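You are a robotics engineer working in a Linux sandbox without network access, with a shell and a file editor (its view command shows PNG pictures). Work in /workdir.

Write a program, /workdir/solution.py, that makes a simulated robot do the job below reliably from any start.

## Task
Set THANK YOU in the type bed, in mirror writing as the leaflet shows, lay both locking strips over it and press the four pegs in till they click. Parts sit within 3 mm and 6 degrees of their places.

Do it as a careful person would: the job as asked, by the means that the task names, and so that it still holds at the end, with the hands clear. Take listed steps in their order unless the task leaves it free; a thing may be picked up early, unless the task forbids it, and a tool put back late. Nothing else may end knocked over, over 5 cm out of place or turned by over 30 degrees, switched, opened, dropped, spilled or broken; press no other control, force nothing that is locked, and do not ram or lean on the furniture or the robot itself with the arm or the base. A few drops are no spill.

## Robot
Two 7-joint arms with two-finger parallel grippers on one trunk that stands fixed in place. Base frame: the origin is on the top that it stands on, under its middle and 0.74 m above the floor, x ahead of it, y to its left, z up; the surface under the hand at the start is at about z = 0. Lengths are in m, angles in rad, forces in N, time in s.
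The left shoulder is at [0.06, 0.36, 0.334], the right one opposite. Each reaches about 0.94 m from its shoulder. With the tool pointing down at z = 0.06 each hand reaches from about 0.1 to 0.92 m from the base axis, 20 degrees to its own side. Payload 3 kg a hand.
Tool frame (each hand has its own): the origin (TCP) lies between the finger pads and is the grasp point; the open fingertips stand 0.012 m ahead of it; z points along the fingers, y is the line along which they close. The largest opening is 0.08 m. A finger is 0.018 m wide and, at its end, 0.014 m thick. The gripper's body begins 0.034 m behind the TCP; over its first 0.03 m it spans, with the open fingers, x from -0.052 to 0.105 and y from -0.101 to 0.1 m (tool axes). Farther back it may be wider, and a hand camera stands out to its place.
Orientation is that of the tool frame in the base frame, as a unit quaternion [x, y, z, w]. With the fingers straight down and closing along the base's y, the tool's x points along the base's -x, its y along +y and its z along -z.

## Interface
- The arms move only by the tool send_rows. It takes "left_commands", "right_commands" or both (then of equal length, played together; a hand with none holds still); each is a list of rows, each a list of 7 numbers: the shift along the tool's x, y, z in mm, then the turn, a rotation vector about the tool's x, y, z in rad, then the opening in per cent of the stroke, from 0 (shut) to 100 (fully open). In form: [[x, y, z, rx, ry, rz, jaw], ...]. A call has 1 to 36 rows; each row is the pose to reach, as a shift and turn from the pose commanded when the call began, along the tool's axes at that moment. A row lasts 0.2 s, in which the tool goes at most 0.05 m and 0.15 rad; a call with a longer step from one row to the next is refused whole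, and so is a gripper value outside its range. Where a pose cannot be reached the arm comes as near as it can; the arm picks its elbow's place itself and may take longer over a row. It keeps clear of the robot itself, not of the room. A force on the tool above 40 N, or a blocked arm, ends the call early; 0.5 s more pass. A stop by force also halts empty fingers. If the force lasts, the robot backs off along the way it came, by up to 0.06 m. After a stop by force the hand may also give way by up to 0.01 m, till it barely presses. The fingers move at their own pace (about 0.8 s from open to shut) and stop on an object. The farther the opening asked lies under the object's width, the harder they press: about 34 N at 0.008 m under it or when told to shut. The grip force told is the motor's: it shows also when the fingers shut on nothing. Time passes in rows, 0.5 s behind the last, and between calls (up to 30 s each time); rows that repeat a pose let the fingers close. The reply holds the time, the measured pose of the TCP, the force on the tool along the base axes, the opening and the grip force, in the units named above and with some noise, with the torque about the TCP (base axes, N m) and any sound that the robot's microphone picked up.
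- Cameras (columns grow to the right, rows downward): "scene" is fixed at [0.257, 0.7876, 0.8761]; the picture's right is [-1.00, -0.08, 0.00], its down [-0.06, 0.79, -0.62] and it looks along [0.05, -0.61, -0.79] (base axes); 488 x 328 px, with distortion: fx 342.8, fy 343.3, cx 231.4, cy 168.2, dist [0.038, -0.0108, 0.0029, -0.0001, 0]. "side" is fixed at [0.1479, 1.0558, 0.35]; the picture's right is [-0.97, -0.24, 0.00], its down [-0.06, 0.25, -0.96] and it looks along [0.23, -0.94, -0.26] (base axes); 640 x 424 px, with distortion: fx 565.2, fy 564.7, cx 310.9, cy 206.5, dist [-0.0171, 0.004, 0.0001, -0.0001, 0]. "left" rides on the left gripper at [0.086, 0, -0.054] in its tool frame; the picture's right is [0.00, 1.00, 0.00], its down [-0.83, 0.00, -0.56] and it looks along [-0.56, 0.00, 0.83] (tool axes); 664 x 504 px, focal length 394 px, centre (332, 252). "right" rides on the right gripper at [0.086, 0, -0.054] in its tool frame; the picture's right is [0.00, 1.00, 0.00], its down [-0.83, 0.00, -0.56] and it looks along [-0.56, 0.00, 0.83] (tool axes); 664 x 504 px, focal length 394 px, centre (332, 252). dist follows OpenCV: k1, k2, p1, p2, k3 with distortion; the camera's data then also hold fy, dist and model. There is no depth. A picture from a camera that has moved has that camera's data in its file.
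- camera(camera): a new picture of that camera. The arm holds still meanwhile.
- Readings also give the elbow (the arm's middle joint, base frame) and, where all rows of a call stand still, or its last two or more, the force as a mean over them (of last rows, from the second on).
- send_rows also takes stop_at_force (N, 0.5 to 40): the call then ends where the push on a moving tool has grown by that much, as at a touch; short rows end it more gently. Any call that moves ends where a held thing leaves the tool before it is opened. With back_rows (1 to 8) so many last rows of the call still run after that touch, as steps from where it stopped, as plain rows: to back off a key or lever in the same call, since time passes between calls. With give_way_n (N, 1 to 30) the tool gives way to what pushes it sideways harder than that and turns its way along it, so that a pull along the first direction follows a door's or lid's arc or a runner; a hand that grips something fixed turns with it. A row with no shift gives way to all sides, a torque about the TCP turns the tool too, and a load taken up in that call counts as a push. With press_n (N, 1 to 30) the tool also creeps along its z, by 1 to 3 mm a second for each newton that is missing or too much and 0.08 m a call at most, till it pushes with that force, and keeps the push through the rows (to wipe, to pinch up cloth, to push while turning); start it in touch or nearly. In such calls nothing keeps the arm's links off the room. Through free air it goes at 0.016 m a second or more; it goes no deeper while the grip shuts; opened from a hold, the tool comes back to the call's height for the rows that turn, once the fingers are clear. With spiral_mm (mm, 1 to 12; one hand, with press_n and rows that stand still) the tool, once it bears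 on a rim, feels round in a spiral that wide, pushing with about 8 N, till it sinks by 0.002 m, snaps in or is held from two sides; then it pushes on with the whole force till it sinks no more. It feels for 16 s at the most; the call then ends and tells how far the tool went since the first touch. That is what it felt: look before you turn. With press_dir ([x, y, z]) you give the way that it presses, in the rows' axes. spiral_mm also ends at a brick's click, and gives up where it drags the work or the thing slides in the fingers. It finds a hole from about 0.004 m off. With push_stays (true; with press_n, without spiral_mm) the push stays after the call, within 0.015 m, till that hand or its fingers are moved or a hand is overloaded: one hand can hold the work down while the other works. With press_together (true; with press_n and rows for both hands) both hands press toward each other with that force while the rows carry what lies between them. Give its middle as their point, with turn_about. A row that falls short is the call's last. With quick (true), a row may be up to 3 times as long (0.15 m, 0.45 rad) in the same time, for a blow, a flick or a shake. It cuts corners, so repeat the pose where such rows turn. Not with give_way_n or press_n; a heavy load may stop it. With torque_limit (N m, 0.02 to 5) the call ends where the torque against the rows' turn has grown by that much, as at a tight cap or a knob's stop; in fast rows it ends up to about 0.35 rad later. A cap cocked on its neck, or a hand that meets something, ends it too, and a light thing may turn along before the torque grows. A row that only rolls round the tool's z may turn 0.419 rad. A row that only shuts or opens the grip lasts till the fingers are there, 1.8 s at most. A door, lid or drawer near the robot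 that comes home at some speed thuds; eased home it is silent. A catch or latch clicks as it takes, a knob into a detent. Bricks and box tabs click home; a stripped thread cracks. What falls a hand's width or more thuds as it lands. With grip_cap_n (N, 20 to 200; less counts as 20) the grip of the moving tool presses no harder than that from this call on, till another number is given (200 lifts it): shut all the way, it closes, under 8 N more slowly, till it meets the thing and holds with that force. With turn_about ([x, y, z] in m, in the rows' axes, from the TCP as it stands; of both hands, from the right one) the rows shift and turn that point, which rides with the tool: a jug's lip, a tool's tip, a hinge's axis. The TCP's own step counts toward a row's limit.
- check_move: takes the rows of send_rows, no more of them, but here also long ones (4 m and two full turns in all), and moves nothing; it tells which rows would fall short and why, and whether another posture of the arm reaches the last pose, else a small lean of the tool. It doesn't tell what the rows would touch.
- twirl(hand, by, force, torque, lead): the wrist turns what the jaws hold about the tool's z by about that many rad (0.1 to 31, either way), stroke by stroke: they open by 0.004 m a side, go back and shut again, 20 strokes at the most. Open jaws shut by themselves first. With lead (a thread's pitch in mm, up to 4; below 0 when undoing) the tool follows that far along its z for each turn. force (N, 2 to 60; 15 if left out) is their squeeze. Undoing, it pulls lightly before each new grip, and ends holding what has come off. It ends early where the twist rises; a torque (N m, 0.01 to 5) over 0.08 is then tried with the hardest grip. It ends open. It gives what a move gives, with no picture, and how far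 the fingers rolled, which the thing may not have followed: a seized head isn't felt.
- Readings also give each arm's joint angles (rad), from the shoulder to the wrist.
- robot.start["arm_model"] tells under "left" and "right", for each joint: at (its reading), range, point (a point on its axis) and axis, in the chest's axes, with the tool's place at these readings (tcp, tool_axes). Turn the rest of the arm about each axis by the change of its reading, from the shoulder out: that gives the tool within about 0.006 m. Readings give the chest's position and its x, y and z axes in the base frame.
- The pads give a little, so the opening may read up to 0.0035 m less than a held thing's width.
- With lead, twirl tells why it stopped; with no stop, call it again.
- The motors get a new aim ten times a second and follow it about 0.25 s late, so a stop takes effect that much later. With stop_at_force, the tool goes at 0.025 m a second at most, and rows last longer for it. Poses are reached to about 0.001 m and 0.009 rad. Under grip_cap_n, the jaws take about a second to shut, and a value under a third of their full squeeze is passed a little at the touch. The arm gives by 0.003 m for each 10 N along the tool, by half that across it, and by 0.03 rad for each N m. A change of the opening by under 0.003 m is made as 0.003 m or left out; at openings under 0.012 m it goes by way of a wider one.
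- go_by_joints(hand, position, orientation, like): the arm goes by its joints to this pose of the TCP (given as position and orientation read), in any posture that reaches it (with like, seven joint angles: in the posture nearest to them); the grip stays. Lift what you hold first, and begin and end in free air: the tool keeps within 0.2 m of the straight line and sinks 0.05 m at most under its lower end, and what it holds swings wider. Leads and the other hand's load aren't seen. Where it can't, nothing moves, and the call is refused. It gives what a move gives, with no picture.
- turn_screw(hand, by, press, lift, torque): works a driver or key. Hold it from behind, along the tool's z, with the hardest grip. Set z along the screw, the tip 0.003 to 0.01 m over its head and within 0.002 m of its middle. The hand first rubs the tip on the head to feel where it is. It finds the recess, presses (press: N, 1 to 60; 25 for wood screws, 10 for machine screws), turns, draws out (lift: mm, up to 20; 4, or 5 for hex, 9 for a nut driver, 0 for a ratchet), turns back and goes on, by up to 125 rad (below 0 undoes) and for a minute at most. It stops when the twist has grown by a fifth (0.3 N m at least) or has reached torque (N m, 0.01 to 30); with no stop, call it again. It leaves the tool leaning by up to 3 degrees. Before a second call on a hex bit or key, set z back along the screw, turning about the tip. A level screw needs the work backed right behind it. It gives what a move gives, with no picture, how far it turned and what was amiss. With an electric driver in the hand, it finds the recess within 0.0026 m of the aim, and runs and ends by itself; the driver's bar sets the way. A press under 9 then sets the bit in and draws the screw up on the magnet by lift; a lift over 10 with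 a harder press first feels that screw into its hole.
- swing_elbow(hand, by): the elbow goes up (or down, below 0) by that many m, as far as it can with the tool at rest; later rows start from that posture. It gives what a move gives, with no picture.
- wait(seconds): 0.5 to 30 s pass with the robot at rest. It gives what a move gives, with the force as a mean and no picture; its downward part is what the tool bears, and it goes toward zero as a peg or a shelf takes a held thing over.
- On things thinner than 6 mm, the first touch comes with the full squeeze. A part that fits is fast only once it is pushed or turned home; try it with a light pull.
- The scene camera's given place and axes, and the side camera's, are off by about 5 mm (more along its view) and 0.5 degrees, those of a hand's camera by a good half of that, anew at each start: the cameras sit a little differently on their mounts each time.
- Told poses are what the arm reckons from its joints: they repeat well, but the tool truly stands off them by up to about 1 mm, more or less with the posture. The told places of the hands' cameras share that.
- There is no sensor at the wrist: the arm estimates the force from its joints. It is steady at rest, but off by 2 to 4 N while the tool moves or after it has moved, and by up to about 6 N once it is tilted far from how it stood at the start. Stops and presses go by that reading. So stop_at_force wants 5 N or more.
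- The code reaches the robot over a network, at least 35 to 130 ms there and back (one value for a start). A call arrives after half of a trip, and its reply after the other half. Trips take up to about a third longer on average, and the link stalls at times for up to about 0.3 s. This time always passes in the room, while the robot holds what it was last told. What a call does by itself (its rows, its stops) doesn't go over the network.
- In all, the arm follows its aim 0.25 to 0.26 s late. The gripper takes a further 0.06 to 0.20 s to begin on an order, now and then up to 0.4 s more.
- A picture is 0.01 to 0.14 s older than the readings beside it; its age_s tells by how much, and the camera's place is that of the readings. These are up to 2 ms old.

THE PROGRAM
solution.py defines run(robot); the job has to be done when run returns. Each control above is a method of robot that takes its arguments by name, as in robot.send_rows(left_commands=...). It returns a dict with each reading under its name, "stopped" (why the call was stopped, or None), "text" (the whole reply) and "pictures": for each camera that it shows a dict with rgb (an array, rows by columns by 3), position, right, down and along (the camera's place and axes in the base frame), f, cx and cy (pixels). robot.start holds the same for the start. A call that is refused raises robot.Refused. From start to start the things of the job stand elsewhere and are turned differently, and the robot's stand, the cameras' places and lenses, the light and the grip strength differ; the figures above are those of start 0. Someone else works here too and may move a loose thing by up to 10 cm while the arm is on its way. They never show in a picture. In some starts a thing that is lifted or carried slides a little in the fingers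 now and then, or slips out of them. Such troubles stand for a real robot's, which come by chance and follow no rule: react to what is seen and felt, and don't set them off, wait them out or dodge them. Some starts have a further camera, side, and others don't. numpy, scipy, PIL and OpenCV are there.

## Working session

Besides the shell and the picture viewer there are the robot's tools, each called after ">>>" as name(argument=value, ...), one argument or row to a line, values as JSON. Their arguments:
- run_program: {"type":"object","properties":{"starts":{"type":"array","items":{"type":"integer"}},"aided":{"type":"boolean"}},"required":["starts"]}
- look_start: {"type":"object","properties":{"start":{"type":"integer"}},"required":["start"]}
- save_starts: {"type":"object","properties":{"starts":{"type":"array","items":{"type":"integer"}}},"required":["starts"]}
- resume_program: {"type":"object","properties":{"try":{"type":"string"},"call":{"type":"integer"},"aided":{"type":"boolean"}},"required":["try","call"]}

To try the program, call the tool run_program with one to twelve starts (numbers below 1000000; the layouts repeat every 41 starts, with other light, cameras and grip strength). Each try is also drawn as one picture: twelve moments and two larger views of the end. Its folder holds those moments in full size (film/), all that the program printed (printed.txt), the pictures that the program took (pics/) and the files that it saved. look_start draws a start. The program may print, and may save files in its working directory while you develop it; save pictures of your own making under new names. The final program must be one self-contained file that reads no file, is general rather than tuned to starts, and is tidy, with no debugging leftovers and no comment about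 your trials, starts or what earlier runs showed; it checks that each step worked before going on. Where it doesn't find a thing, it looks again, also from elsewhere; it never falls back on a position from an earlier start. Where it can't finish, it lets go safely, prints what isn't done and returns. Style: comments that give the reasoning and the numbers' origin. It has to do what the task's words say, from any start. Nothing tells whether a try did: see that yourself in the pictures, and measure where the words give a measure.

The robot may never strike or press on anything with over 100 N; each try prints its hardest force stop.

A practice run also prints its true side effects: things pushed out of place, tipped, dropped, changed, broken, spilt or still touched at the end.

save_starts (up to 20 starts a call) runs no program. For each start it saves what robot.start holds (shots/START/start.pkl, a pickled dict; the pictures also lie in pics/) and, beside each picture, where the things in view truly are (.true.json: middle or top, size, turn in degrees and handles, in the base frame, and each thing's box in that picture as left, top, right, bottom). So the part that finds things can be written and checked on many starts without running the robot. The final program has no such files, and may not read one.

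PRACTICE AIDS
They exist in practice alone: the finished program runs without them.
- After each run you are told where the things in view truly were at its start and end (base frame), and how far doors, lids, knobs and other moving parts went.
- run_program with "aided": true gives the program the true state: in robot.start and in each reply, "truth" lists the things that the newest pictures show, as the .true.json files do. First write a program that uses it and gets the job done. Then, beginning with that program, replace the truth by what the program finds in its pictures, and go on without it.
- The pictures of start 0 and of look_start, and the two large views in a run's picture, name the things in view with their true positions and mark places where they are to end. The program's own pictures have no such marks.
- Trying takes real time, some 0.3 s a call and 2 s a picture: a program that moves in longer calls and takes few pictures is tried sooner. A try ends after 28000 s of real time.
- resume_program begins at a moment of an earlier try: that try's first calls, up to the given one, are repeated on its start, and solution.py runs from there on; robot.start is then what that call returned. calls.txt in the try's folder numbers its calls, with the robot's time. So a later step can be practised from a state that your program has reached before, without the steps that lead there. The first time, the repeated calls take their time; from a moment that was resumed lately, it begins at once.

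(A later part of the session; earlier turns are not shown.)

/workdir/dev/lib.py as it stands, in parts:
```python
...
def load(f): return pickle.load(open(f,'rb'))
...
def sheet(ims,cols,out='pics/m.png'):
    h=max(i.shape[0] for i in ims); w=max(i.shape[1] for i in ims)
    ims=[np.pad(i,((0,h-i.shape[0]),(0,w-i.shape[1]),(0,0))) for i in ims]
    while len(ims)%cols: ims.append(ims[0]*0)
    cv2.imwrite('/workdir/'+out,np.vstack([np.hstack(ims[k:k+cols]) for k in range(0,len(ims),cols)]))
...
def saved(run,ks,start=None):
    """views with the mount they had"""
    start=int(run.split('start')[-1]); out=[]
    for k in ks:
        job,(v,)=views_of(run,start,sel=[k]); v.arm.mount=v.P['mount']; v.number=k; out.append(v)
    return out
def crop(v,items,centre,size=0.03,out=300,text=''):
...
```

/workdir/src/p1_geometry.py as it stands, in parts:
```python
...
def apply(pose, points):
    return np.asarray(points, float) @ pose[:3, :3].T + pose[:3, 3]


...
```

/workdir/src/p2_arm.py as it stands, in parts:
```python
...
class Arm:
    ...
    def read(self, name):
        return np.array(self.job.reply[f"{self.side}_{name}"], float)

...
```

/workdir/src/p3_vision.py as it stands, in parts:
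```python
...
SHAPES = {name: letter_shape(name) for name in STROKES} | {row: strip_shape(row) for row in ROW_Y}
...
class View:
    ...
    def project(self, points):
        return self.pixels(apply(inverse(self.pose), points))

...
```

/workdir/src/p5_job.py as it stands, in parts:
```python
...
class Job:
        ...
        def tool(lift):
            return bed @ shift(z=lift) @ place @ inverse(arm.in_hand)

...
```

>>> run_program(
  starts=[19],
)

```text
start 19: the program ran to its end; ended at 1243 s after 807 calls; force stops 3, the hardest at 50 N; side effects: none; picture: runs/022_start19/film.png
truly, at the start (base frame, m): letter t block middle [0.654, 0.292, 0.019], turned -31.0 degrees; letter h block middle [0.074, -0.123, 0.019], turned -161.0 degrees; letter a block middle [0.603, 0.273, 0.019], turned 139.0 degrees; letter n block middle [0.16, 0.167, 0.019], turned 75.0 degrees; letter k block middle [0.378, 0.301, 0.019], turned -178.0 degrees; long locking strip middle [0.245, 0.343, 0.004], turned 46.0 degrees; letter y block middle [0.174, 0.031, 0.019], turned 144.0 degrees; letter o block middle [0.274, -0.007, 0.019], turned -107.0 degrees; letter u block middle [-0.017, 0.111, 0.019], turned 36.0 degrees; short locking strip middle [0.496, 0.244, 0.004], turned 115.0 degrees; locking peg middle [0.238, 0.189, 0.009], turned 126.0 degrees; locking peg middle [0.333, 0.061, 0.009], turned 91.0 degrees; locking peg middle [0.113, 0.03, 0.009], turned -44.0 degrees; locking peg middle [0.423, 0.03, 0.009], turned 2.0 degrees; letter e block middle [0.491, 0.371, 0.019], turned -120.0 degrees; leaflet middle [0.469, -0.136, 0.133], turned -131.0 degrees
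truly, at the end (base frame, m): letter t block middle [0.267, 0.071, 0.031], turned -135.0 degrees; letter h block middle [0.289, 0.092, 0.031], turned 45.0 degrees; letter a block middle [0.31, 0.114, 0.031], turned -135.0 degrees; letter n block middle [0.331, 0.135, 0.031], turned 45.0 degrees; letter k block middle [0.352, 0.156, 0.031], turned -135.0 degrees; long locking strip middle [0.31, 0.113, 0.03], turned 45.0 degrees; letter y block middle [0.248, 0.133, 0.031], turned -135.0 degrees; letter o block middle [0.269, 0.155, 0.031], turned -135.0 degrees; letter u block middle [0.29, 0.176, 0.031], turned -135.0 degrees; short locking strip middle [0.269, 0.155, 0.03], turned 46.0 degrees; locking peg middle [0.374, 0.177, 0.034], turned 0.0 degrees; locking peg middle [0.247, 0.05, 0.034], turned 31.0 degrees; locking peg middle [0.312, 0.197, 0.035], turned 32.0 degrees; locking peg middle [0.227, 0.112, 0.034], turned 31.0 degrees; leaflet middle [0.469, -0.136, 0.133], turned -131.0 degrees
Done: THANK YOU is set, both strips lie over it and all four pegs clicked.
```

```bash
cd /workdir; python dev/sum.py 022; cat /tmp/m0.txt | tail -n +14 | cut -c1-420; awk '{e=0.7+(($4/0.75>$6/0.3)?$4/0.75:$6/0.3); if ($8>e+1.5) print}' runs/022_start19/joints.txt | head -20; wc -l runs/022_start19/joints.txt
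```

```text
== 022_start19 ['804', '1243.3'] Done: THANK YOU is set, both strips lie over it and all four pegs clicked.
 SURVEY#22 |T#70 l |H#95 l~
   {#112 REFUSED go_by_joints it found no way there; nothing moved}
   {#117 REFUSED go_by_joints it found no way there; nothing moved}
   {#122 REFUSED go_by_joints it found no way there; nothing moved} l@ |A#159 l@ |N#186 r@ |K#215 l
   {ODD joints 0.17 None} |Y#241 r |O#266 r@ |U#293 r~
   [Setback the right hand has no free way to [0.1 0.2 0.1]]~
   [Setback the right hand has no free way to [0.1 0.2 0.1]]~ r@ INSPECT#340 |long#346 r |short#378 r INSPECT#404 |peg#409 rsk~ rlo l 'snap' |peg#469 rup~ llo r 'snap' |peg#530 lup~ llo r@ PRESS#592
   {#598 t874.1 send_rows right {'stop_at_force': 38} [314.6 199.1  62.8] F [-0.9  2.4 -0.2] w4.2  the force on the tool passed its limit at 50 N (the readings} False
   [Lost a peg did not stay in its place] SEARCH#600 EXAMINE#604 EXAMINE#616
   {ODD joints 0.21 None} EXAMINE#643 EXAMINE#662 lsk~ llo r@@ PRESS#733
   {#736 t1130.5 send_rows right {'stop_at_force': 25} [317.8 200.5  62.7] F [0.3 4.5 1.3] w0.0  the force on the tool passed its limit at 40 N (the readings} 'snap'
   {#739 t1137.6 send_rows right {'stop_at_force': 38} [316.4 201.5  58.6] F [-1.3  2.5 -0.1] w0.0  the force on the tool passed its limit at 41 N (the readings} |peg#741
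   [Lost a peg is no longer where it was] SEARCH#749 EXAMINE#753 llo
   {ODD joints 0.16 None}
   {ODD joints 0.27 None} r@ PRESS#796 'snap' INSPECT#801
13 OK t641 cpu15 J128 P156 Pcali6 Psurv11 R208 Pinsp3 | J arm:13 J hand:5@75 J other:43 R arm:13 J load:15 | ~K ~U ~short 
14 OK t710 cpu20 J147 P161 Pcali6 Psurv12 R218 Pinsp3 | J arm:14 J hand:4@193 J other:29 R arm:40 J load:14 | ~K ~peg ~peg ~peg 
15 OK t771 cpu21 J161 P170 Pcali6 Psurv13 R238 Pinsp3 | J arm:3@95 J hand:4@381 J other:-7@351 R arm:3@98 J load:14 | ~T ~K ~O ~U ~peg ~peg 
16 OK t727 cpu18 J159 P165 Pcali6 Psurv12 R228 Pinsp3 | J arm:5@177 J hand:11 J other:38 R arm:5@179 J load:14 | ~T ~A ~O ~peg ~peg 
17 OK t701 cpu17 J145 P161 Pcali6 Psurv12 R218 Pinsp3 | J arm:14 J hand:5@268 J other:33 R arm:4@244 J load:14 | ~A ~K ~Y ~peg 
18 OK t663 cpu19 J149 P152 Pcali6 Psurv11 R198 Pinsp3 | J arm:16 J hand:18 J other:25 R arm:16 J load:14 | ~A ~O 
19 FAIL Not done (the long strip is not in its place: the left hand missed the long strip). Still to be set: the long strip, a peg, a peg, a peg, a peg.
 t1615 cpu896 J328 P304 Pcali6 Psurv61 R562 Pinsp5 | J arm:6@817 J hand:11 J other:11 R arm:7@927 J load:14 | [the right hand has no free way to [ 0.06 -0.52  0.24]] [the left hand has no free way to [ 0.24 -0.34  0.25]] [the left hand has no free way to [ 0.22 -0.31  0.24]] [the right hand has no free way to [-0.2   0.    0.27]] [the left hand has no free way to [-0.2   0.    0.27]] [the right hand has no free way t
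20 OK t733 cpu17 J155 P165 Pcali6 Psurv12 R228 Pinsp3 | J arm:44 J hand:15 J other:41 R arm:33 J load:14 | ~H ~Y ~short ~peg ~peg 
21 OK t874 cpu22 J193 P181 Pcali6 Psurv12 R268 Pinsp3 | J arm:6@206 J hand:15 J other:38 R arm:6@208 J load:15 | ~T ~A ~K ~O ~U ~short ~peg ~peg ~peg 
22 FAIL Not done (a peg is not in its place: no hand can get at a peg). Still to be set: a peg.
 t799 cpu29 J212 P181 Pcali6 Psurv44 R191 Pinsp5 | J arm:5@362 J hand:15 J other:-11@374 R arm:5@364 J load:14 | ~T ~K ~O [no hand can get at a peg] [a peg is not in its place: no hand can get at a peg] [no hand can get at a peg] [a peg is not in its place: no hand can get at a peg] [no hand can get at a peg] [a peg is not in its place: no hand can get at a peg] 
23 OK t674 cpu17 J147 P154 Pcali6 Psurv13 R198 Pinsp3 | J arm:16 J hand:12 J other:23 R arm:4@325 J load:14 | ~N ~K 
24 FAIL Not done (a peg is not in its place: no hand can get at a peg). Still to be set: a peg.
 t736 cpu27 J205 P173 Pcali6 Psurv44 R171 Pinsp5 | J arm:38 J hand:8 J other:35 R arm:30 J load:14 | ~U [no hand can get at a peg] [a peg is not in its place: no hand can get at a peg] [no hand can get at a peg] [a peg is not in its place: no hand can get at a peg] [no hand can get at a peg] [a peg is not in its place: no hand can get at a peg] 
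25 OK t691 cpu17 J147 P158 Pcali6 Psurv13 R208 Pinsp3 | J arm:36 J hand:18 J other:14 R arm:33 J load:14 | ~T ~O ~U 
26 OK t666 cpu17 J145 P154 Pcali6 Psurv13 R198 Pinsp3 | J arm:16 J hand:17 J other:-5@52 R arm:16 J load:15 | ~H ~peg 
27 OK t639 cpu15 J135 P153 Pcali6 Psurv12 R198 Pinsp3 | J arm:8 J hand:17 J other:25 R arm:8 J load:14 | ~K ~U 
28 OK t663 cpu17 J139 P156 Pcali6 Psurv15 R198 Pinsp3 | J arm:49 J hand:10 J other:5@55 R arm:40 J load:15 | ~A ~peg 
29 OK t623 cpu17 J138 P142 Pcali6 Psurv9 R178 Pinsp3 | J arm:7@135 J hand:2@233 J other:-10@147 R arm:7@138 J load:14 |  
30 OK t694 cpu17 J147 P157 Pcali6 Psurv12 R208 Pinsp3 | J arm:28 J hand:15 J other:47 R arm:17 J load:14 | ~T ~N ~Y 
31 OK t661 cpu17 J151 P152 Pcali6 Psurv15 R188 Pinsp3 | J arm:28 J hand:10 J other:20 R arm:28 J load:15 | ~peg 
32 OK t722 cpu19 J156 P162 Pcali6 Psurv13 R222 Pinsp3 | J arm:9 J hand:4@133 J other:-7@150 R arm:9 J load:15 | ~H ~K [the right hand missed a peg] [the right hand missed a peg] ~peg 
26 right dq 2.31 d 0.25 took 7.5 qerr 0.02 [0.96, -0.58, 0.0, 2.86, 0.0, 0.86, -0.0]
27 right dq 0.51 d 0.22 took 10.5 qerr 0.01 [0.52, -0.73, 0.0, 2.51, 0.0, 1.37, -0.0]
28 left dq 0.86 d 0.34 took 4.1 qerr 0.07 [0.58, -0.03, -0.12, 1.85, 0.32, 1.64, 0.96]
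33 left dq 0.82 d 0.10 took 4.1 qerr 0.03 [1.14, -0.27, 0.32, 2.38, 0.3, 1.48, 0.23]
53 left dq 0.99 d 0.48 took 10.2 qerr 0.02 [0.33, -0.15, -0.01, 2.2, 0.03, 1.34, -0.81]
62 right dq 0.65 d 0.12 took 5.8 qerr 0.03 [0.57, -1.02, 0.13, 2.54, -0.16, 1.73, 0.65]
71 left dq 1.27 d 0.27 took 5.9 qerr 0.01 [0.12, 0.53, 0.0, 2.03, 0.0, 0.58, -0.42]
96 right dq 0.84 d 0.10 took 5.8 qerr 0.03 [1.98, -0.83, 0.41, 2.72, -0.14, 1.58, -0.07]
133 left dq 0.75 d 0.30 took 4.2 qerr 0.02 [0.58, -0.24, 0.51, 2.65, -0.66, 0.4, -0.71]
308 right dq 0.84 d 0.17 took 3.4 qerr 0.10 [1.66, -0.03, -0.01, 2.44, 1.09, 0.72, 1.39]
410 left dq 0.97 d 0.37 took 3.6 qerr 0.01 [-0.25, -0.4, 0.03, 2.47, 0.0, 1.31, -0.0]
615 left dq 3.17 d 0.23 took 6.8 qerr 0.14 [0.54, 0.07, 0.0, 2.27, -0.12, 1.27, -0.18]
628 right dq 1.17 d 0.45 took 4.4 qerr 0.01 [0.52, -0.73, 0.0, 2.51, 0.0, 1.37, -0.0]
658 right dq 1.25 d 0.43 took 4.3 qerr 0.01 [0.52, -0.73, 0.0, 2.51, 0.0, 1.37, -0.0]
663 left dq 0.89 d 0.27 took 3.8 qerr 0.01 [0.56, -0.48, -0.0, 2.71, 0.09, 1.11, -0.69]
240 runs/022_start19/joints.txt
```

View /workdir/runs/022_start19/film.png

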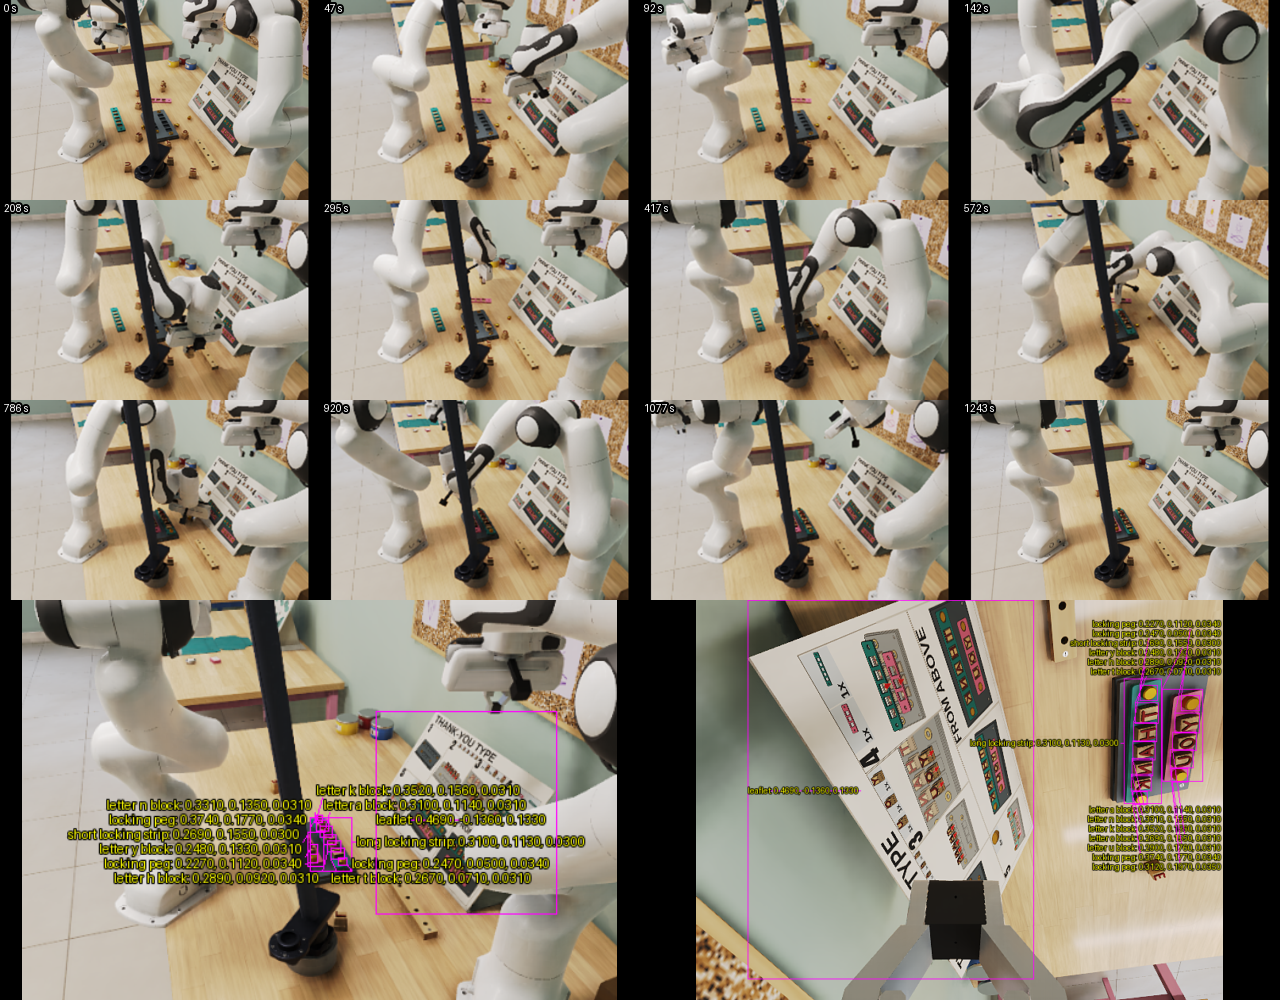

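```bash
cd /workdir; grep -n "#530 bring" runs/022_start19/log.txt; awk '/#530 bring/{p=1} p' runs/022_start19/log.txt | grep -vE "picking $|-> True" | cut -c1-210 | head -230
```

```text
407:#530 bring  peg <[-60. -29.  34.] [-0.  0.  0.]>
#530 bring  peg <[-60. -29.  34.] [-0.  0.  0.]>
  #530 pick  peg<[423.1  28.2   9. ] [-177.3    0.    90. ]> <[-60. -29.  34.] [-0.  0.  0.]>
      -> (left, Grasp(upper w18 <[-6.6  0.  10.5] [ 180.    0. -102.]>)) 0.1s
    #530 park right array
    #536 measure  view83 peg<[423.1  28.2   9. ] [-177.3    0.    90. ]>
    #539 t783.6 send_rows left {'stop_at_force': 10} [411.7  28.8  16.9] F [0.2 2.6 0.2] w28.6  
    #542 grip left peg<[422.6  29.6   9. ] [-176.4    0.    90. ]> Grasp(upper w18 <[-6.6  0.  10.5] [ 180.    0. -102.]>) <[-8.3  0.1  8.6] [ 179.8   -0.1 -102.2]>
    -> left 
  #544 put_down  left <[-60. -29.  34.] [-0.  0.  0.]>
    #544 resting  left
      -> <[401.2  31.9   9. ] [179.7   0.   90. ]> 0.1s
       in hand off grasp [ 0.1 -0.2  0.2 -0.   0.7  0. ]
    #548 t792.7 send_rows left {'stop_at_force': 8} [390.4  32.6  21.4] F [0.8 2.  1.4] w16.8  
    #549 t794.4 send_rows left {'stop_at_force': 6} [391.1  31.6  15.7] F [1.2 3.3 3.3] w16.8  
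  #551 pick  peg<[401.2  31.9   9. ] [179.7   0.   90. ]> <[-60. -29.  34.] [-0.  0.  0.]>
      -> (left, Grasp(lower w8 <[ -8.6   0.  -11. ] [-0.  0. 90.]>)) 0.0s
    #556 measure  view85 peg<[401.2  31.9   9. ] [179.7   0.   90. ]>
    #559 t809.0 send_rows left {'stop_at_force': 10} [411.1  33.   19.1] F [0.9 2.4 1.4] w18.7  
    #562 grip left peg<[400.4  33.5   9. ] [178.2   0.   90. ]> Grasp(lower w8 <[ -8.6   0.  -11. ] [-0.  0. 90.]>) <[-10.3   0.8   9.1] [ -0.   -0.1 -89.4]>
    -> left 
  #564 hand_over  left <[-60. -29.  34.] [-0.  0.  0.]>
    #564 meeting  left
      -> (<[380.  70. 110.] [-90.   0. 135.]>, Grasp(top w18 <[ 0.   0.  14.5] [ 180.    0. -180.]>)) 0.0s
    fit (view86) brass moved [ 0.8  0.7 -2. ] [ 0.4  0.1 -0. ] 0.78 40
    #572 t826.7 send_rows right {'stop_at_force': 10} [379.7  25.8 140.4] F [-0.2 -0.1  0.9] w32.5  
    fit (view86, view87) brass moved [ 0.1 -1.4  0.6] [-0.4 -0.  -0. ] 0.70 80
    #574 t828.7 send_rows right {'stop_at_force': 10} [380.9  46.3 118.7] F [-2.   1.1 -0.6] w32.5  
    #574 grip right peg<[400.4  33.5   9. ] [178.2   0.   90. ]> Grasp(top w18 <[ 0.   0.  14.5] [ 180.    0. -180.]>) <[-0.3  0.2 13.8] [-179.8    0.2  179.9]>
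    -> right 
  #577 set_part  right <[-60. -29.  34.] [-0.  0.  0.]>
    #577 park left array
       in hand off grasp [  1.2  -0.6   3.3  -0.1 -34.1  -0. ]
    #585 t845.9 send_rows right {'stop_at_force': 8} [315.  197.3  65.6] F [-1.2  1.6 -2.3] w16.6  
       in hand off grasp [  2.4  -0.6   1.9  -0.1 -31.3  -0. ]
    fit (view89) dark moved [0. 0. 0.] [0. 0. 0.] 0.00 0
    #590 t856.3 send_rows right {'press_n': 28, 'spiral_mm': 4} [313.8 199.2  48.1] F [-0.1  3.   1. ] w16.6 {'first touch': [-0.0004, 0.0004, -0.0092]} it sank and bears again, or is held from two sides; the c
    #592 press  right <[312.8 195.8  48. ] [  44.7   -0.  -180. ]>
      #594 t865.1 send_rows right {'stop_at_force': 25} [313.3 196.4  62.6] F [-0.3  0.9  8.7] w0.0  
      #595 t867.5 send_rows right {'stop_at_force': 25} [314.  199.5  62.9] F [-2.4  1.1 -0.1] w0.0  the force on the tool changed by as much as was asked; the c
      #597 t873.0 send_rows right {'stop_at_force': 38} [314.5 198.6  62.7] F [-1.8 -2.9 27.8] w0.0  
      #598 t874.1 send_rows right {'stop_at_force': 38} [314.6 199.1  62.8] F [-0.9  2.4 -0.2] w4.2  the force on the tool passed its limit at 50 N (the readings
      -> False 
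    !! Lost a peg did not stay in its place
  #600 search  peg [0.3 0.2 0. ]
    #600 park right array
    #604 examine  peg view90 [634.7 240.7]
      search_pose (90, 91, 92, 93, 94) peg [634.7 240.7] Fit(<[488.7 367.   11.7] [ 58.4   2.1 170. ]> 0.21 285) 1.6s
    #616 examine  peg view96 [222.1 109.1]
      ODD joints 0.21 None
      #617 t908.8 go_by_joints left {} [330.9 154.6 132.6] F [-0.5  3.7  0. ] w18.5  
      #620 park left array
      search_pose (96, 97, 98, 99, 100) peg [222.1 109.1] Fit(<[306.5 191.8  41. ] [ 28.5 -45.1  68. ]> 0.40 341) 1.7s
    #627 park right array
    #630 park left array
    #635 park right array
    #638 park left array
    #643 examine  peg view106 [320.8 269.9]
      #643 park right array
      #650 park left array
      search_pose (106, 107, 108, 109, 110) peg [320.8 269.9] Fit(<[308.1 191.   40.1] [72.6 68.  61.4]> 0.51 337) 1.6s
    #657 park right array
    #662 examine  peg view113 [ 33.3 233.2]
      #662 park right array
      -> <[111.5  30.    9. ] [137.2   0.   90. ]> 
    -> peg<[111.5  30.    9. ] [137.2   0.   90. ]> 
  #669 pick  peg<[111.5  30.    9. ] [137.2   0.   90. ]> <[-60. -29.  34.] [-0.  0.  0.]>
      -> (left, Grasp(skew w26 <[-6.6 -1.2  0.8] [ 180.   -77.2 -102. ]>)) 0.2s
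    #673 measure  view116 peg<[111.5  30.    9. ] [137.2   0.   90. ]>
      fit (view116) brass moved [ 0.  -0.7  0. ] [ 1.9 -0.  -0. ] 0.69 62
    #676 t1022.7 send_rows left {'stop_at_force': 10} [112.2  30.9  16.4] F [ 0.2  2.1 -0.5] w37.6  
    #679 grip left peg<[111.5  29.3   9. ] [135.2   0.   90. ]> Grasp(skew w26 <[-6.6 -1.2  0.8] [ 180.   -77.2 -102. ]>) <[0.4 0.6 7. ] [103.3  11.4 -92.7]>
    -> left 
  #681 put_down  left <[-60. -29.  34.] [-0.  0.  0.]>
    #681 resting  left
      -> <[200.  -32.1   9. ] [166.9   0.   90. ]> 0.1s
    #686 t1034.5 send_rows left {'stop_at_force': 8} [199.2 -31.3  22.6] F [ 3.   2.6 -0.4] w23.9  
    #687 t1036.2 send_rows left {'stop_at_force': 6} [198.9 -30.8  15.7] F [-0.3  4.2  1.9] w23.9  
  #689 pick  peg<[200.  -32.1   9. ] [166.9   0.   90. ]> <[-60. -29.  34.] [-0.  0.  0.]>
      -> (left, Grasp(lower w8 <[ -5.   0. -11.] [-0.  0. 90.]>)) 0.0s
    #693 measure  view118 peg<[200.  -32.1   9. ] [166.9   0.   90. ]>
    #696 t1046.0 send_rows left {'stop_at_force': 10} [208.8 -35.4  15.1] F [1.2 3.5 0.6] w18.9  
    #698 grip left peg<[197.9 -33.2   9. ] [167.5   0.   90. ]> Grasp(lower w8 <[ -5.   0. -11.] [-0.  0. 90.]>) <[-10.7   0.    4.9] [  0.2   0.1 -90. ]>
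    -> left 
  #700 hand_over  left <[-60. -29.  34.] [-0.  0.  0.]>
    #700 meeting  left
      -> (<[380.  70. 110.] [-90.   0. 135.]>, Grasp(top w18 <[ 0.   0.  14.5] [ 180.    0. -180.]>)) 0.0s
    fit (view119) brass moved [ 0.7 -0.  -1.9] [0.1 0.3 0. ] 0.78 40
    #709 t1063.9 send_rows right {'stop_at_force': 10} [379.9  27.1 143.5] F [-0.6  1.2 -1.1] w33.0  
    fit (view119, view120) brass moved [ 0.1 -1.3  0.5] [-0.3  0.7  0. ] 0.74 80
    #711 t1065.9 send_rows right {'stop_at_force': 10} [380.9  46.9 122.6] F [-0.5  0.2  0.3] w33.0  
    #711 grip right peg<[197.9 -33.2   9. ] [167.5   0.   90. ]> Grasp(top w18 <[ 0.   0.  14.5] [ 180.    0. -180.]>) <[-0.1  0.1 14.5] [180.    0.2 179.9]>
    -> right 
  #714 set_part  right <[-60. -29.  34.] [-0.  0.  0.]>
    #714 park left array
       in hand off grasp [-1.2 -0.9  0.4  0.1  0.7 -0. ]
    #721 t1082.0 send_rows right {'stop_at_force': 8} [312.6 196.8  77.2] F [-1.5  3.7 -0.4] w16.6  the force on the tool changed by as much as was asked; the c
       in hand off grasp [-1.5 -1.5  0.7  0.1  0.6 -0. ]
    fit (view122) dark moved [0. 0. 0.] [0. 0. 0.] 0.00 0
    #726 t1101.7 send_rows right {'press_n': 28, 'spiral_mm': 4} [314.1 191.8  62.9] F [-2.2  3.   5.2] w17.4 {'first touch': [0.0037, -0.0041, -0.0018]} 
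    #727 t1102.6 send_rows right {'stop_at_force': 8} [310.5 195.3  63.7] F [1.  0.8 7.4] w17.4  
       in hand off grasp [-1.5 -1.5  0.7  0.1  0.6 -0. ]
    fit (view123) dark moved [0. 0. 0.] [0. 0. 0.] 0.00 0
    #731 t1120.4 send_rows right {'press_n': 28, 'spiral_mm': 4} [313.6 200.   47.5] F [0.7 2.1 0.7] w17.4 {'first touch': [0.0026, 0.0037, -0.016]} it sank and bears again, or is held from two sides; the comm
    #733 press  right <[312.8 195.8  48. ] [  44.7   -0.  -180. ]>
      #735 t1128.2 send_rows right {'stop_at_force': 25} [313.5 197.   62.9] F [-2.1  3.2  7.7] w0.0  
      #736 t1130.5 send_rows right {'stop_at_force': 25} [317.8 200.5  62.7] F [0.3 4.5 1.3] w0.0  the force on the tool passed its limit at 40 N (the readings
      #738 t1136.2 send_rows right {'stop_at_force': 38} [316.2 201.1  59.8] F [ 2.1  8.8 20.1] w0.0 {'heard': 'snap'} 
      #739 t1137.6 send_rows right {'stop_at_force': 38} [316.4 201.5  58.6] F [-1.3  2.5 -0.1] w0.0  the force on the tool passed its limit at 41 N (the readings
#741 bring  peg <[ 60. -29.  34.] [-0.  0.  0.]>
  #741 pick  peg<[111.5  29.3   9. ] [135.3   0.   90. ]> <[ 60. -29.  34.] [-0.  0.  0.]>
      -> (left, Grasp(skew w27 <[-6.6 -1.3  1. ] [ 180.   -75.3 -102. ]>)) 0.2s
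    #741 park right array
    #749 measure  view124 peg<[111.5  29.3   9. ] [135.3   0.   90. ]>
      fit (view124) brass moved [0. 0. 0.] [0. 0. 0.] 0.00 62
      !! Lost a peg is no longer where it was
    !! Lost a peg is no longer where it was
  #749 search  peg [0.1 0.  0. ]
    #749 park left array
    #753 examine  peg view125 [ 23.3 484.9]
      #753 park right array
      -> <[382.2 258.9   9. ] [-4.9  0.  90. ]> 
    -> peg<[382.2 258.9   9. ] [-4.9  0.  90. ]> 
  #756 pick  peg<[382.2 258.9   9. ] [-4.9  0.  90. ]> <[ 60. -29.  34.] [-0.  0.  0.]>
      -> (left, Grasp(lower w8 <[ -8.6   0.  -11. ] [-0.  0. 90.]>)) 0.0s
    #760 measure  view127 peg<[382.2 258.9   9. ] [-4.9  0.  90. ]>
    #763 t1171.3 send_rows left {'stop_at_force': 10} [370.9 259.7  18.1] F [0.9 1.9 0.5] w18.9  
    #766 grip left peg<[382.6 259.    9. ] [-3.7  0.  90. ]> Grasp(lower w8 <[ -8.6   0.  -11. ] [-0.  0. 90.]>) <[-11.3   0.9   9.3] [  0.3  -0.  -90.2]>
    -> left 
  #768 hand_over  left <[ 60. -29.  34.] [-0.  0.  0.]>
    #768 meeting  left
      -> (<[380.  70. 110.] [-90.   0. 135.]>, Grasp(top w18 <[ 0.   0.  14.5] [ 180.    0. -180.]>)) 0.1s
    ODD joints 0.16 None
    #769 t1179.5 go_by_joints left {} [379.3 201.3  93.5] F [ 1.2  3.3 -1.7] w6.5  
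    ODD joints 0.27 None
    #770 t1182.1 go_by_joints left {} [380.4  69.6 150.9] F [ 1.7  2.  -0.4] w6.5  
    fit (view128) brass moved [ 0.7 -0.7  0.3] [0.1 0.  0. ] 0.82 40
    #777 t1191.6 send_rows right {'stop_at_force': 10} [380.5  23.1 143.4] F [-1.3  1.   0.3] w33.0  
    fit (view128, view129) brass moved [ 0.2 -0.1  0.2] [-0.1  0.5  0. ] 0.75 80
    #779 t1193.7 send_rows right {'stop_at_force': 10} [381.1  44.8 121.5] F [-1.2 -1.  -2.7] w33.0  
    #779 grip right peg<[382.6 259.    9. ] [-3.7  0.  90. ]> Grasp(top w18 <[ 0.   0.  14.5] [ 180.    0. -180.]>) <[-0.1 -0.1 14.2] [ 180.     0.1 -179.6]>
    -> right 
  #782 set_part  right <[ 60. -29.  34.] [-0.  0.  0.]>
    #782 park left array
       in hand off grasp [-1.3 -0.4 -0.3 -0.   1.4 -0. ]
    #789 t1210.1 send_rows right {'stop_at_force': 8} [225.5 111.1  63.2] F [-1.4  1.5 -1.7] w16.6  
       in hand off grasp [-1.3 -1.  -0.5 -0.   2.2 -0. ]
    fit (view131) dark moved [0. 0. 0.] [0. 0. 0.] 0.00 0
    #794 t1220.7 send_rows right {'press_n': 28, 'spiral_mm': 4} [226.6 111.2  46.1] F [-1.6  1.5 -1.7] w16.6 {'first touch': [0.0004, -0.0003, -0.0097]} it sank and bears again, or is held from two sides; the 
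    #796 press  right <[227.6 111.4  48.1] [  44.7   -0.  -180. ]>
      #798 t1228.5 send_rows right {'stop_at_force': 25} [228.2 111.1  59.6] F [1.9 3.2 3.5] w0.0  
      #799 t1231.2 send_rows right {'stop_at_force': 25} [227.8 111.6  57.7] F [-0.7  2.1  1.1] w0.0 {'heard': 'snap'} the force on the tool changed by as much as was asked; the c
#801 inspect  [4 steps]
  #801 park right array
  #805 shows_set  view132 peg <[-90.  29.  34.] [-0.  0.  0.]>
    fit (view132) dark moved [0. 0. 0.] [0. 0. 0.] 0.00 0
  #805 shows_set  view132 peg <[90. 29. 34.] [-0.  0.  0.]>
    fit (view132) dark moved [0. 0. 0.] [0. 0. 0.] 0.00 0
  #805 shows_set  view132 peg <[-60. -29.  34.] [-0.  0.  0.]>
    fit (view132) dark moved [0. 0. 0.] [0. 0. 0.] 0.00 0
  #805 shows_set  view132 peg <[ 60. -29.  34.] [-0.  0.  0.]>
    fit (view132) dark moved [0. 0. 0.] [0. 0. 0.] 0.00 0
#805 park left
#807 park right
END calls 807
```

```bash
cd /workdir; cat > /tmp/a.py <<'E'
exec(open('dev/lib.py').read())
run='runs/022_start19'
V=saved(run,[87,88,89,97,98,99,100,106,108,121,122,123])
ims=[]
for v in V:
    if v.P['held']:
        pose=v.tool@v.P['held'][1]; ims.append(crop(v,[([SHAPES['peg']],pose)],pose[:3,3],0.035,320,f'{v.number}'))
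    elif v.number==87: ims.append(crop(v,[],apply(v.tool,(0,0,0.03)),0.035,320,f'{v.number}'))
    else: ims.append(crop(v,[],np.array([0.312,0.197,0.04]),0.04,320,f'{v.number}'))
sheet(ims,4)
E
python /tmp/a.py; grep -n "^59[0-9] \|^58[0-9] " runs/022_start19/calls.txt | cut -c1-200
```

```text
580:580 844.0 s check_move
581:581 844.0 s camera
582:582 845.9 s send_rows
583:583 845.9 s camera
584:584 846.9 s send_rows
585:585 847.8 s send_rows
586:586 848.8 s send_rows
587:587 856.3 s send_rows
588:588 857.5 s send_rows
589:589 858.8 s send_rows
590:590 860.6 s send_rows
591:591 865.1 s send_rows
592:592 867.5 s send_rows
593:593 868.5 s send_rows
594:594 873.0 s send_rows
595:595 874.1 s send_rows
596:596 875.1 s send_rows
597:597 876.0 s send_rows
598:598 877.9 s go_by_joints
599:599 879.7 s go_by_joints
```

View /workdir/pics/m.png

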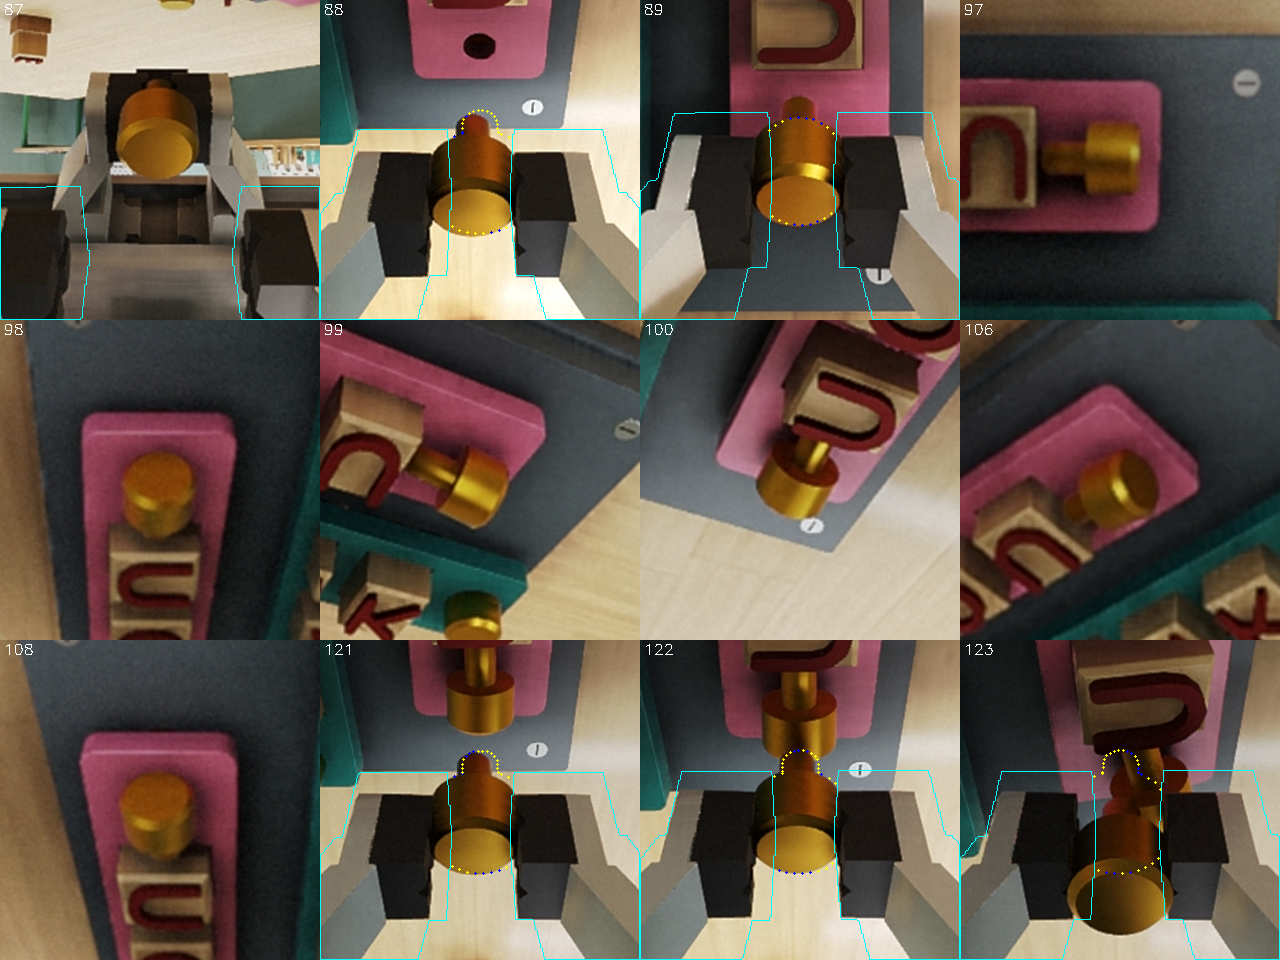

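```bash
cd /workdir; tail -n +35 /tmp/m0.txt | cut -c1-300; cat > /tmp/a.py <<'E'
exec(open('dev/lib.py').read())
out=[]
for run in sorted(glob.glob('runs/0*')):
    for f in sorted(glob.glob(run+'/v*.pkl')):
        P=load(f)
        if P.get('held') and P['held'][0]=='peg':
            ih=P['held'][1]; out.append((run,int(f[-7:-4]),P['tag'],round(float(ih[2,2]),2)))
pickle.dump(out,open('/tmp/heldpegs.pkl','wb'))
print(len(out)); print([(r[5:],k,t[:4],z) for r,k,t,z in out])
E
python /tmp/a.py; grep -h "pick  peg" runs/020_start0/log.txt runs/020_start1/log.txt | cut -c1-80
```

```text
31 OK t661 cpu17 J151 P152 Pcali6 Psurv15 R188 Pinsp3 | J arm:28 J hand:10 J other:20 R arm:28 J load:15 | ~peg 
32 OK t722 cpu19 J156 P162 Pcali6 Psurv13 R222 Pinsp3 | J arm:9 J hand:4@133 J other:-7@150 R arm:9 J load:15 | ~H ~K [the right hand missed a peg] [the right hand missed a peg] ~peg 
33 OK t677 cpu16 J145 P157 Pcali6 Psurv16 R198 Pinsp3 | J arm:39 J hand:14 J other:5@57 R arm:27 J load:15 | ~U ~peg 
34 OK t727 cpu19 J162 P162 Pcali6 Psurv13 R218 Pinsp3 | J arm:36 J hand:19 J other:38 R arm:36 J load:15 | ~H ~A ~K ~peg ('missing', ['O'])
35 OK t705 cpu19 J159 P157 Pcali6 Psurv12 R208 Pinsp3 | J arm:17 J hand:3@0 J other:30 R arm:5@330 J load:14 | ~H ~Y ~O 
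36 OK t718 cpu19 J162 P157 Pcali6 Psurv12 R208 Pinsp3 | J arm:9 J hand:14 J other:6@44 R arm:9 J load:14 | ~N ~K ~Y 
69
[('019_start3', 66, 'rest', -0.0), ('019_start3', 68, 'rest', -0.0), ('019_start3', 72, 'park', -1.0), ('019_start3', 73, 'park', -1.0), ('019_start3', 78, 'park', -1.0), ('019_start3', 79, 'park', -1.0), ('019_start3', 82, 'rest', 0.0), ('019_start3', 86, 'park', -1.0), ('019_start3', 87, 'park', -1.0), ('019_start3', 93, 'park', -1.0), ('019_start3', 94, 'park', -1.0), ('020_start0', 68, 'park', -1.0), ('020_start0', 69, 'park', -1.0), ('020_start0', 71, 'rest', 0.0), ('020_start0', 75, 'set_', -1.0), ('020_start0', 76, 'set_', -1.0), ('020_start0', 80, 'park', -1.0), ('020_start0', 81, 'park', -1.0), ('020_start0', 87, 'rest', -0.08), ('020_start0', 91, 'park', -1.0), ('020_start0', 92, 'park', -1.0), ('020_start1', 80, 'park', -1.0), ('020_start1', 81, 'park', -1.0), ('020_start1', 83, 'rest', -0.0), ('020_start1', 87, 'park', -1.0), ('020_start1', 88, 'park', -1.0), ('020_start1', 90, 'rest', 0.0), ('020_start1', 94, 'park', -1.0), ('020_start1', 95, 'park', -1.0), ('020_start1', 105, 'set_', -1.0), ('020_start1', 106, 'set_', -1.0), ('020_start19', 98, 'rest', -0.21), ('020_start19', 102, 'park', -1.0), ('020_start19', 103, 'park', -1.0), ('020_start19', 106, 'rest', -0.2), ('020_start19', 110, 'set_', -1.0), ('020_start19', 111, 'set_', -1.0), ('020_start19', 140, 'park', 0.0), ('020_start19', 150, 'rest', -0.22), ('020_start19', 154, 'park', -1.0), ('020_start19', 158, 'park', -0.0), ('020_start19', 162, 'park', -1.0), ('020_start19', 163, 'park', -1.0), ('020_start38', 80, 'park', -1.0), ('020_start38', 81, 'park', -1.0), ('020_start38', 85, 'park', -1.0), ('020_start38', 86, 'park', -1.0), ('020_start38', 90, 'park', -1.0), ('020_start38', 91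, 'park', -1.0), ('020_start38', 95, 'park', 0.0), ('020_start38', 111, 'park', 0.01), ('020_start38', 122, 'park', 0.01), ('020_start38', 127, 'park', -1.0), ('020_start38', 128, 'park', -1.0), ('022_start19', 70, 'park', -0.0), ('022_start19', 74, 'park', -1.0), ('022_start19', 75, 'park', -1.0), ('022_start19', 77, 'rest', -0.21), ('022_start19', 81, 'park', -1.0), ('022_start19', 82, 'park', -1.0), ('022_start19', 84, 'rest', -0.21), ('022_start19', 88, 'park', -1.0), ('022_start19', 89, 'park', -0.83), ('022_start19', 117, 'rest', -0.05), ('022_start19', 121, 'park', -1.0), ('022_start19', 122, 'park', -1.0), ('022_start19', 123, 'park', -1.0), ('022_start19', 130, 'park', -1.0), ('022_start19', 131, 'park', -1.0)]
  #384 pick  peg<[341.  222.1   9. ] [-87.7   0.   90. ]> <[-90.  29.  34.] [-0.
  #403 pick  peg<[367.9 228.8   9. ] [-95.5   0.   90. ]> <[-90.  29.  34.] [-0.
  #440 pick  peg<[452.7 255.3   9. ] [-150.4    0.    90. ]> <[90. 29. 34.] [-0.
  #463 pick  peg<[436.  231.9   9. ] [134.8   0.   90. ]> <[90. 29. 34.] [-0.  0
  #503 pick  peg<[515.1 -70.5   9. ] [120.1   0.   90. ]> <[-60. -29.  34.] [-0.
  #545 pick  peg<[  76.2 -214.1    9. ] [-23.   0.  90.]> <[ 60. -29.  34.] [-0.
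  #584 pick  peg<[ 156.4 -152.1    9. ] [23.  0. 90.]> <[ 60. -29.  34.] [-0.  0
  #452 pick  peg<[189.  139.2   9. ] [51.1  0.  90. ]> <[-90.  29.  34.] [-0.  0
  #492 pick  peg<[ 97.5 -62.8   9. ] [ 2.4  0.  90. ]> <[90. 29. 34.] [-0.  0.  
  #516 pick  peg<[137.1 -99.3   9. ] [179.9   0.   90. ]> <[90. 29. 34.] [-0.  0
  #555 pick  peg<[ 191.9 -174.7    9. ] [50.3  0.  90. ]> <[-60. -29.  34.] [-0.
  #578 pick  peg<[ 186.4 -169.9    9. ] [89.9  0.  90. ]> <[-60. -29.  34.] [-0.
  #619 pick  peg<[380.2  72.9   9. ] [40.6 -0.  90. ]> <[ 60. -29.  34.] [-0.  0
```

```bash
cd /workdir; cat > /tmp/a.py <<'E'
exec(open('dev/lib.py').read())
H=load('/tmp/heldpegs.pkl'); ims=[]
for run,k,t,z in H:
    if z>-0.5: continue
    v,=saved(run,[k]); c=apply(v.tool,(0,0,0.013))
    u=v.project(c); im=np.ascontiguousarray(v.P['rgb'][int(u[1])-65:int(u[1])+55,int(u[0])-45:int(u[0])+45,::-1])
    im=cv2.resize(im,None,fx=1.6,fy=1.6,interpolation=cv2.INTER_CUBIC); cv2.putText(im,f'{run[5:8]}.{run[14:]} {k}',(2,186),0,0.45,(255,128,0),1); ims.append(im)
sheet(ims,10)
E
python /tmp/a.py
```

```text
(no output)
```

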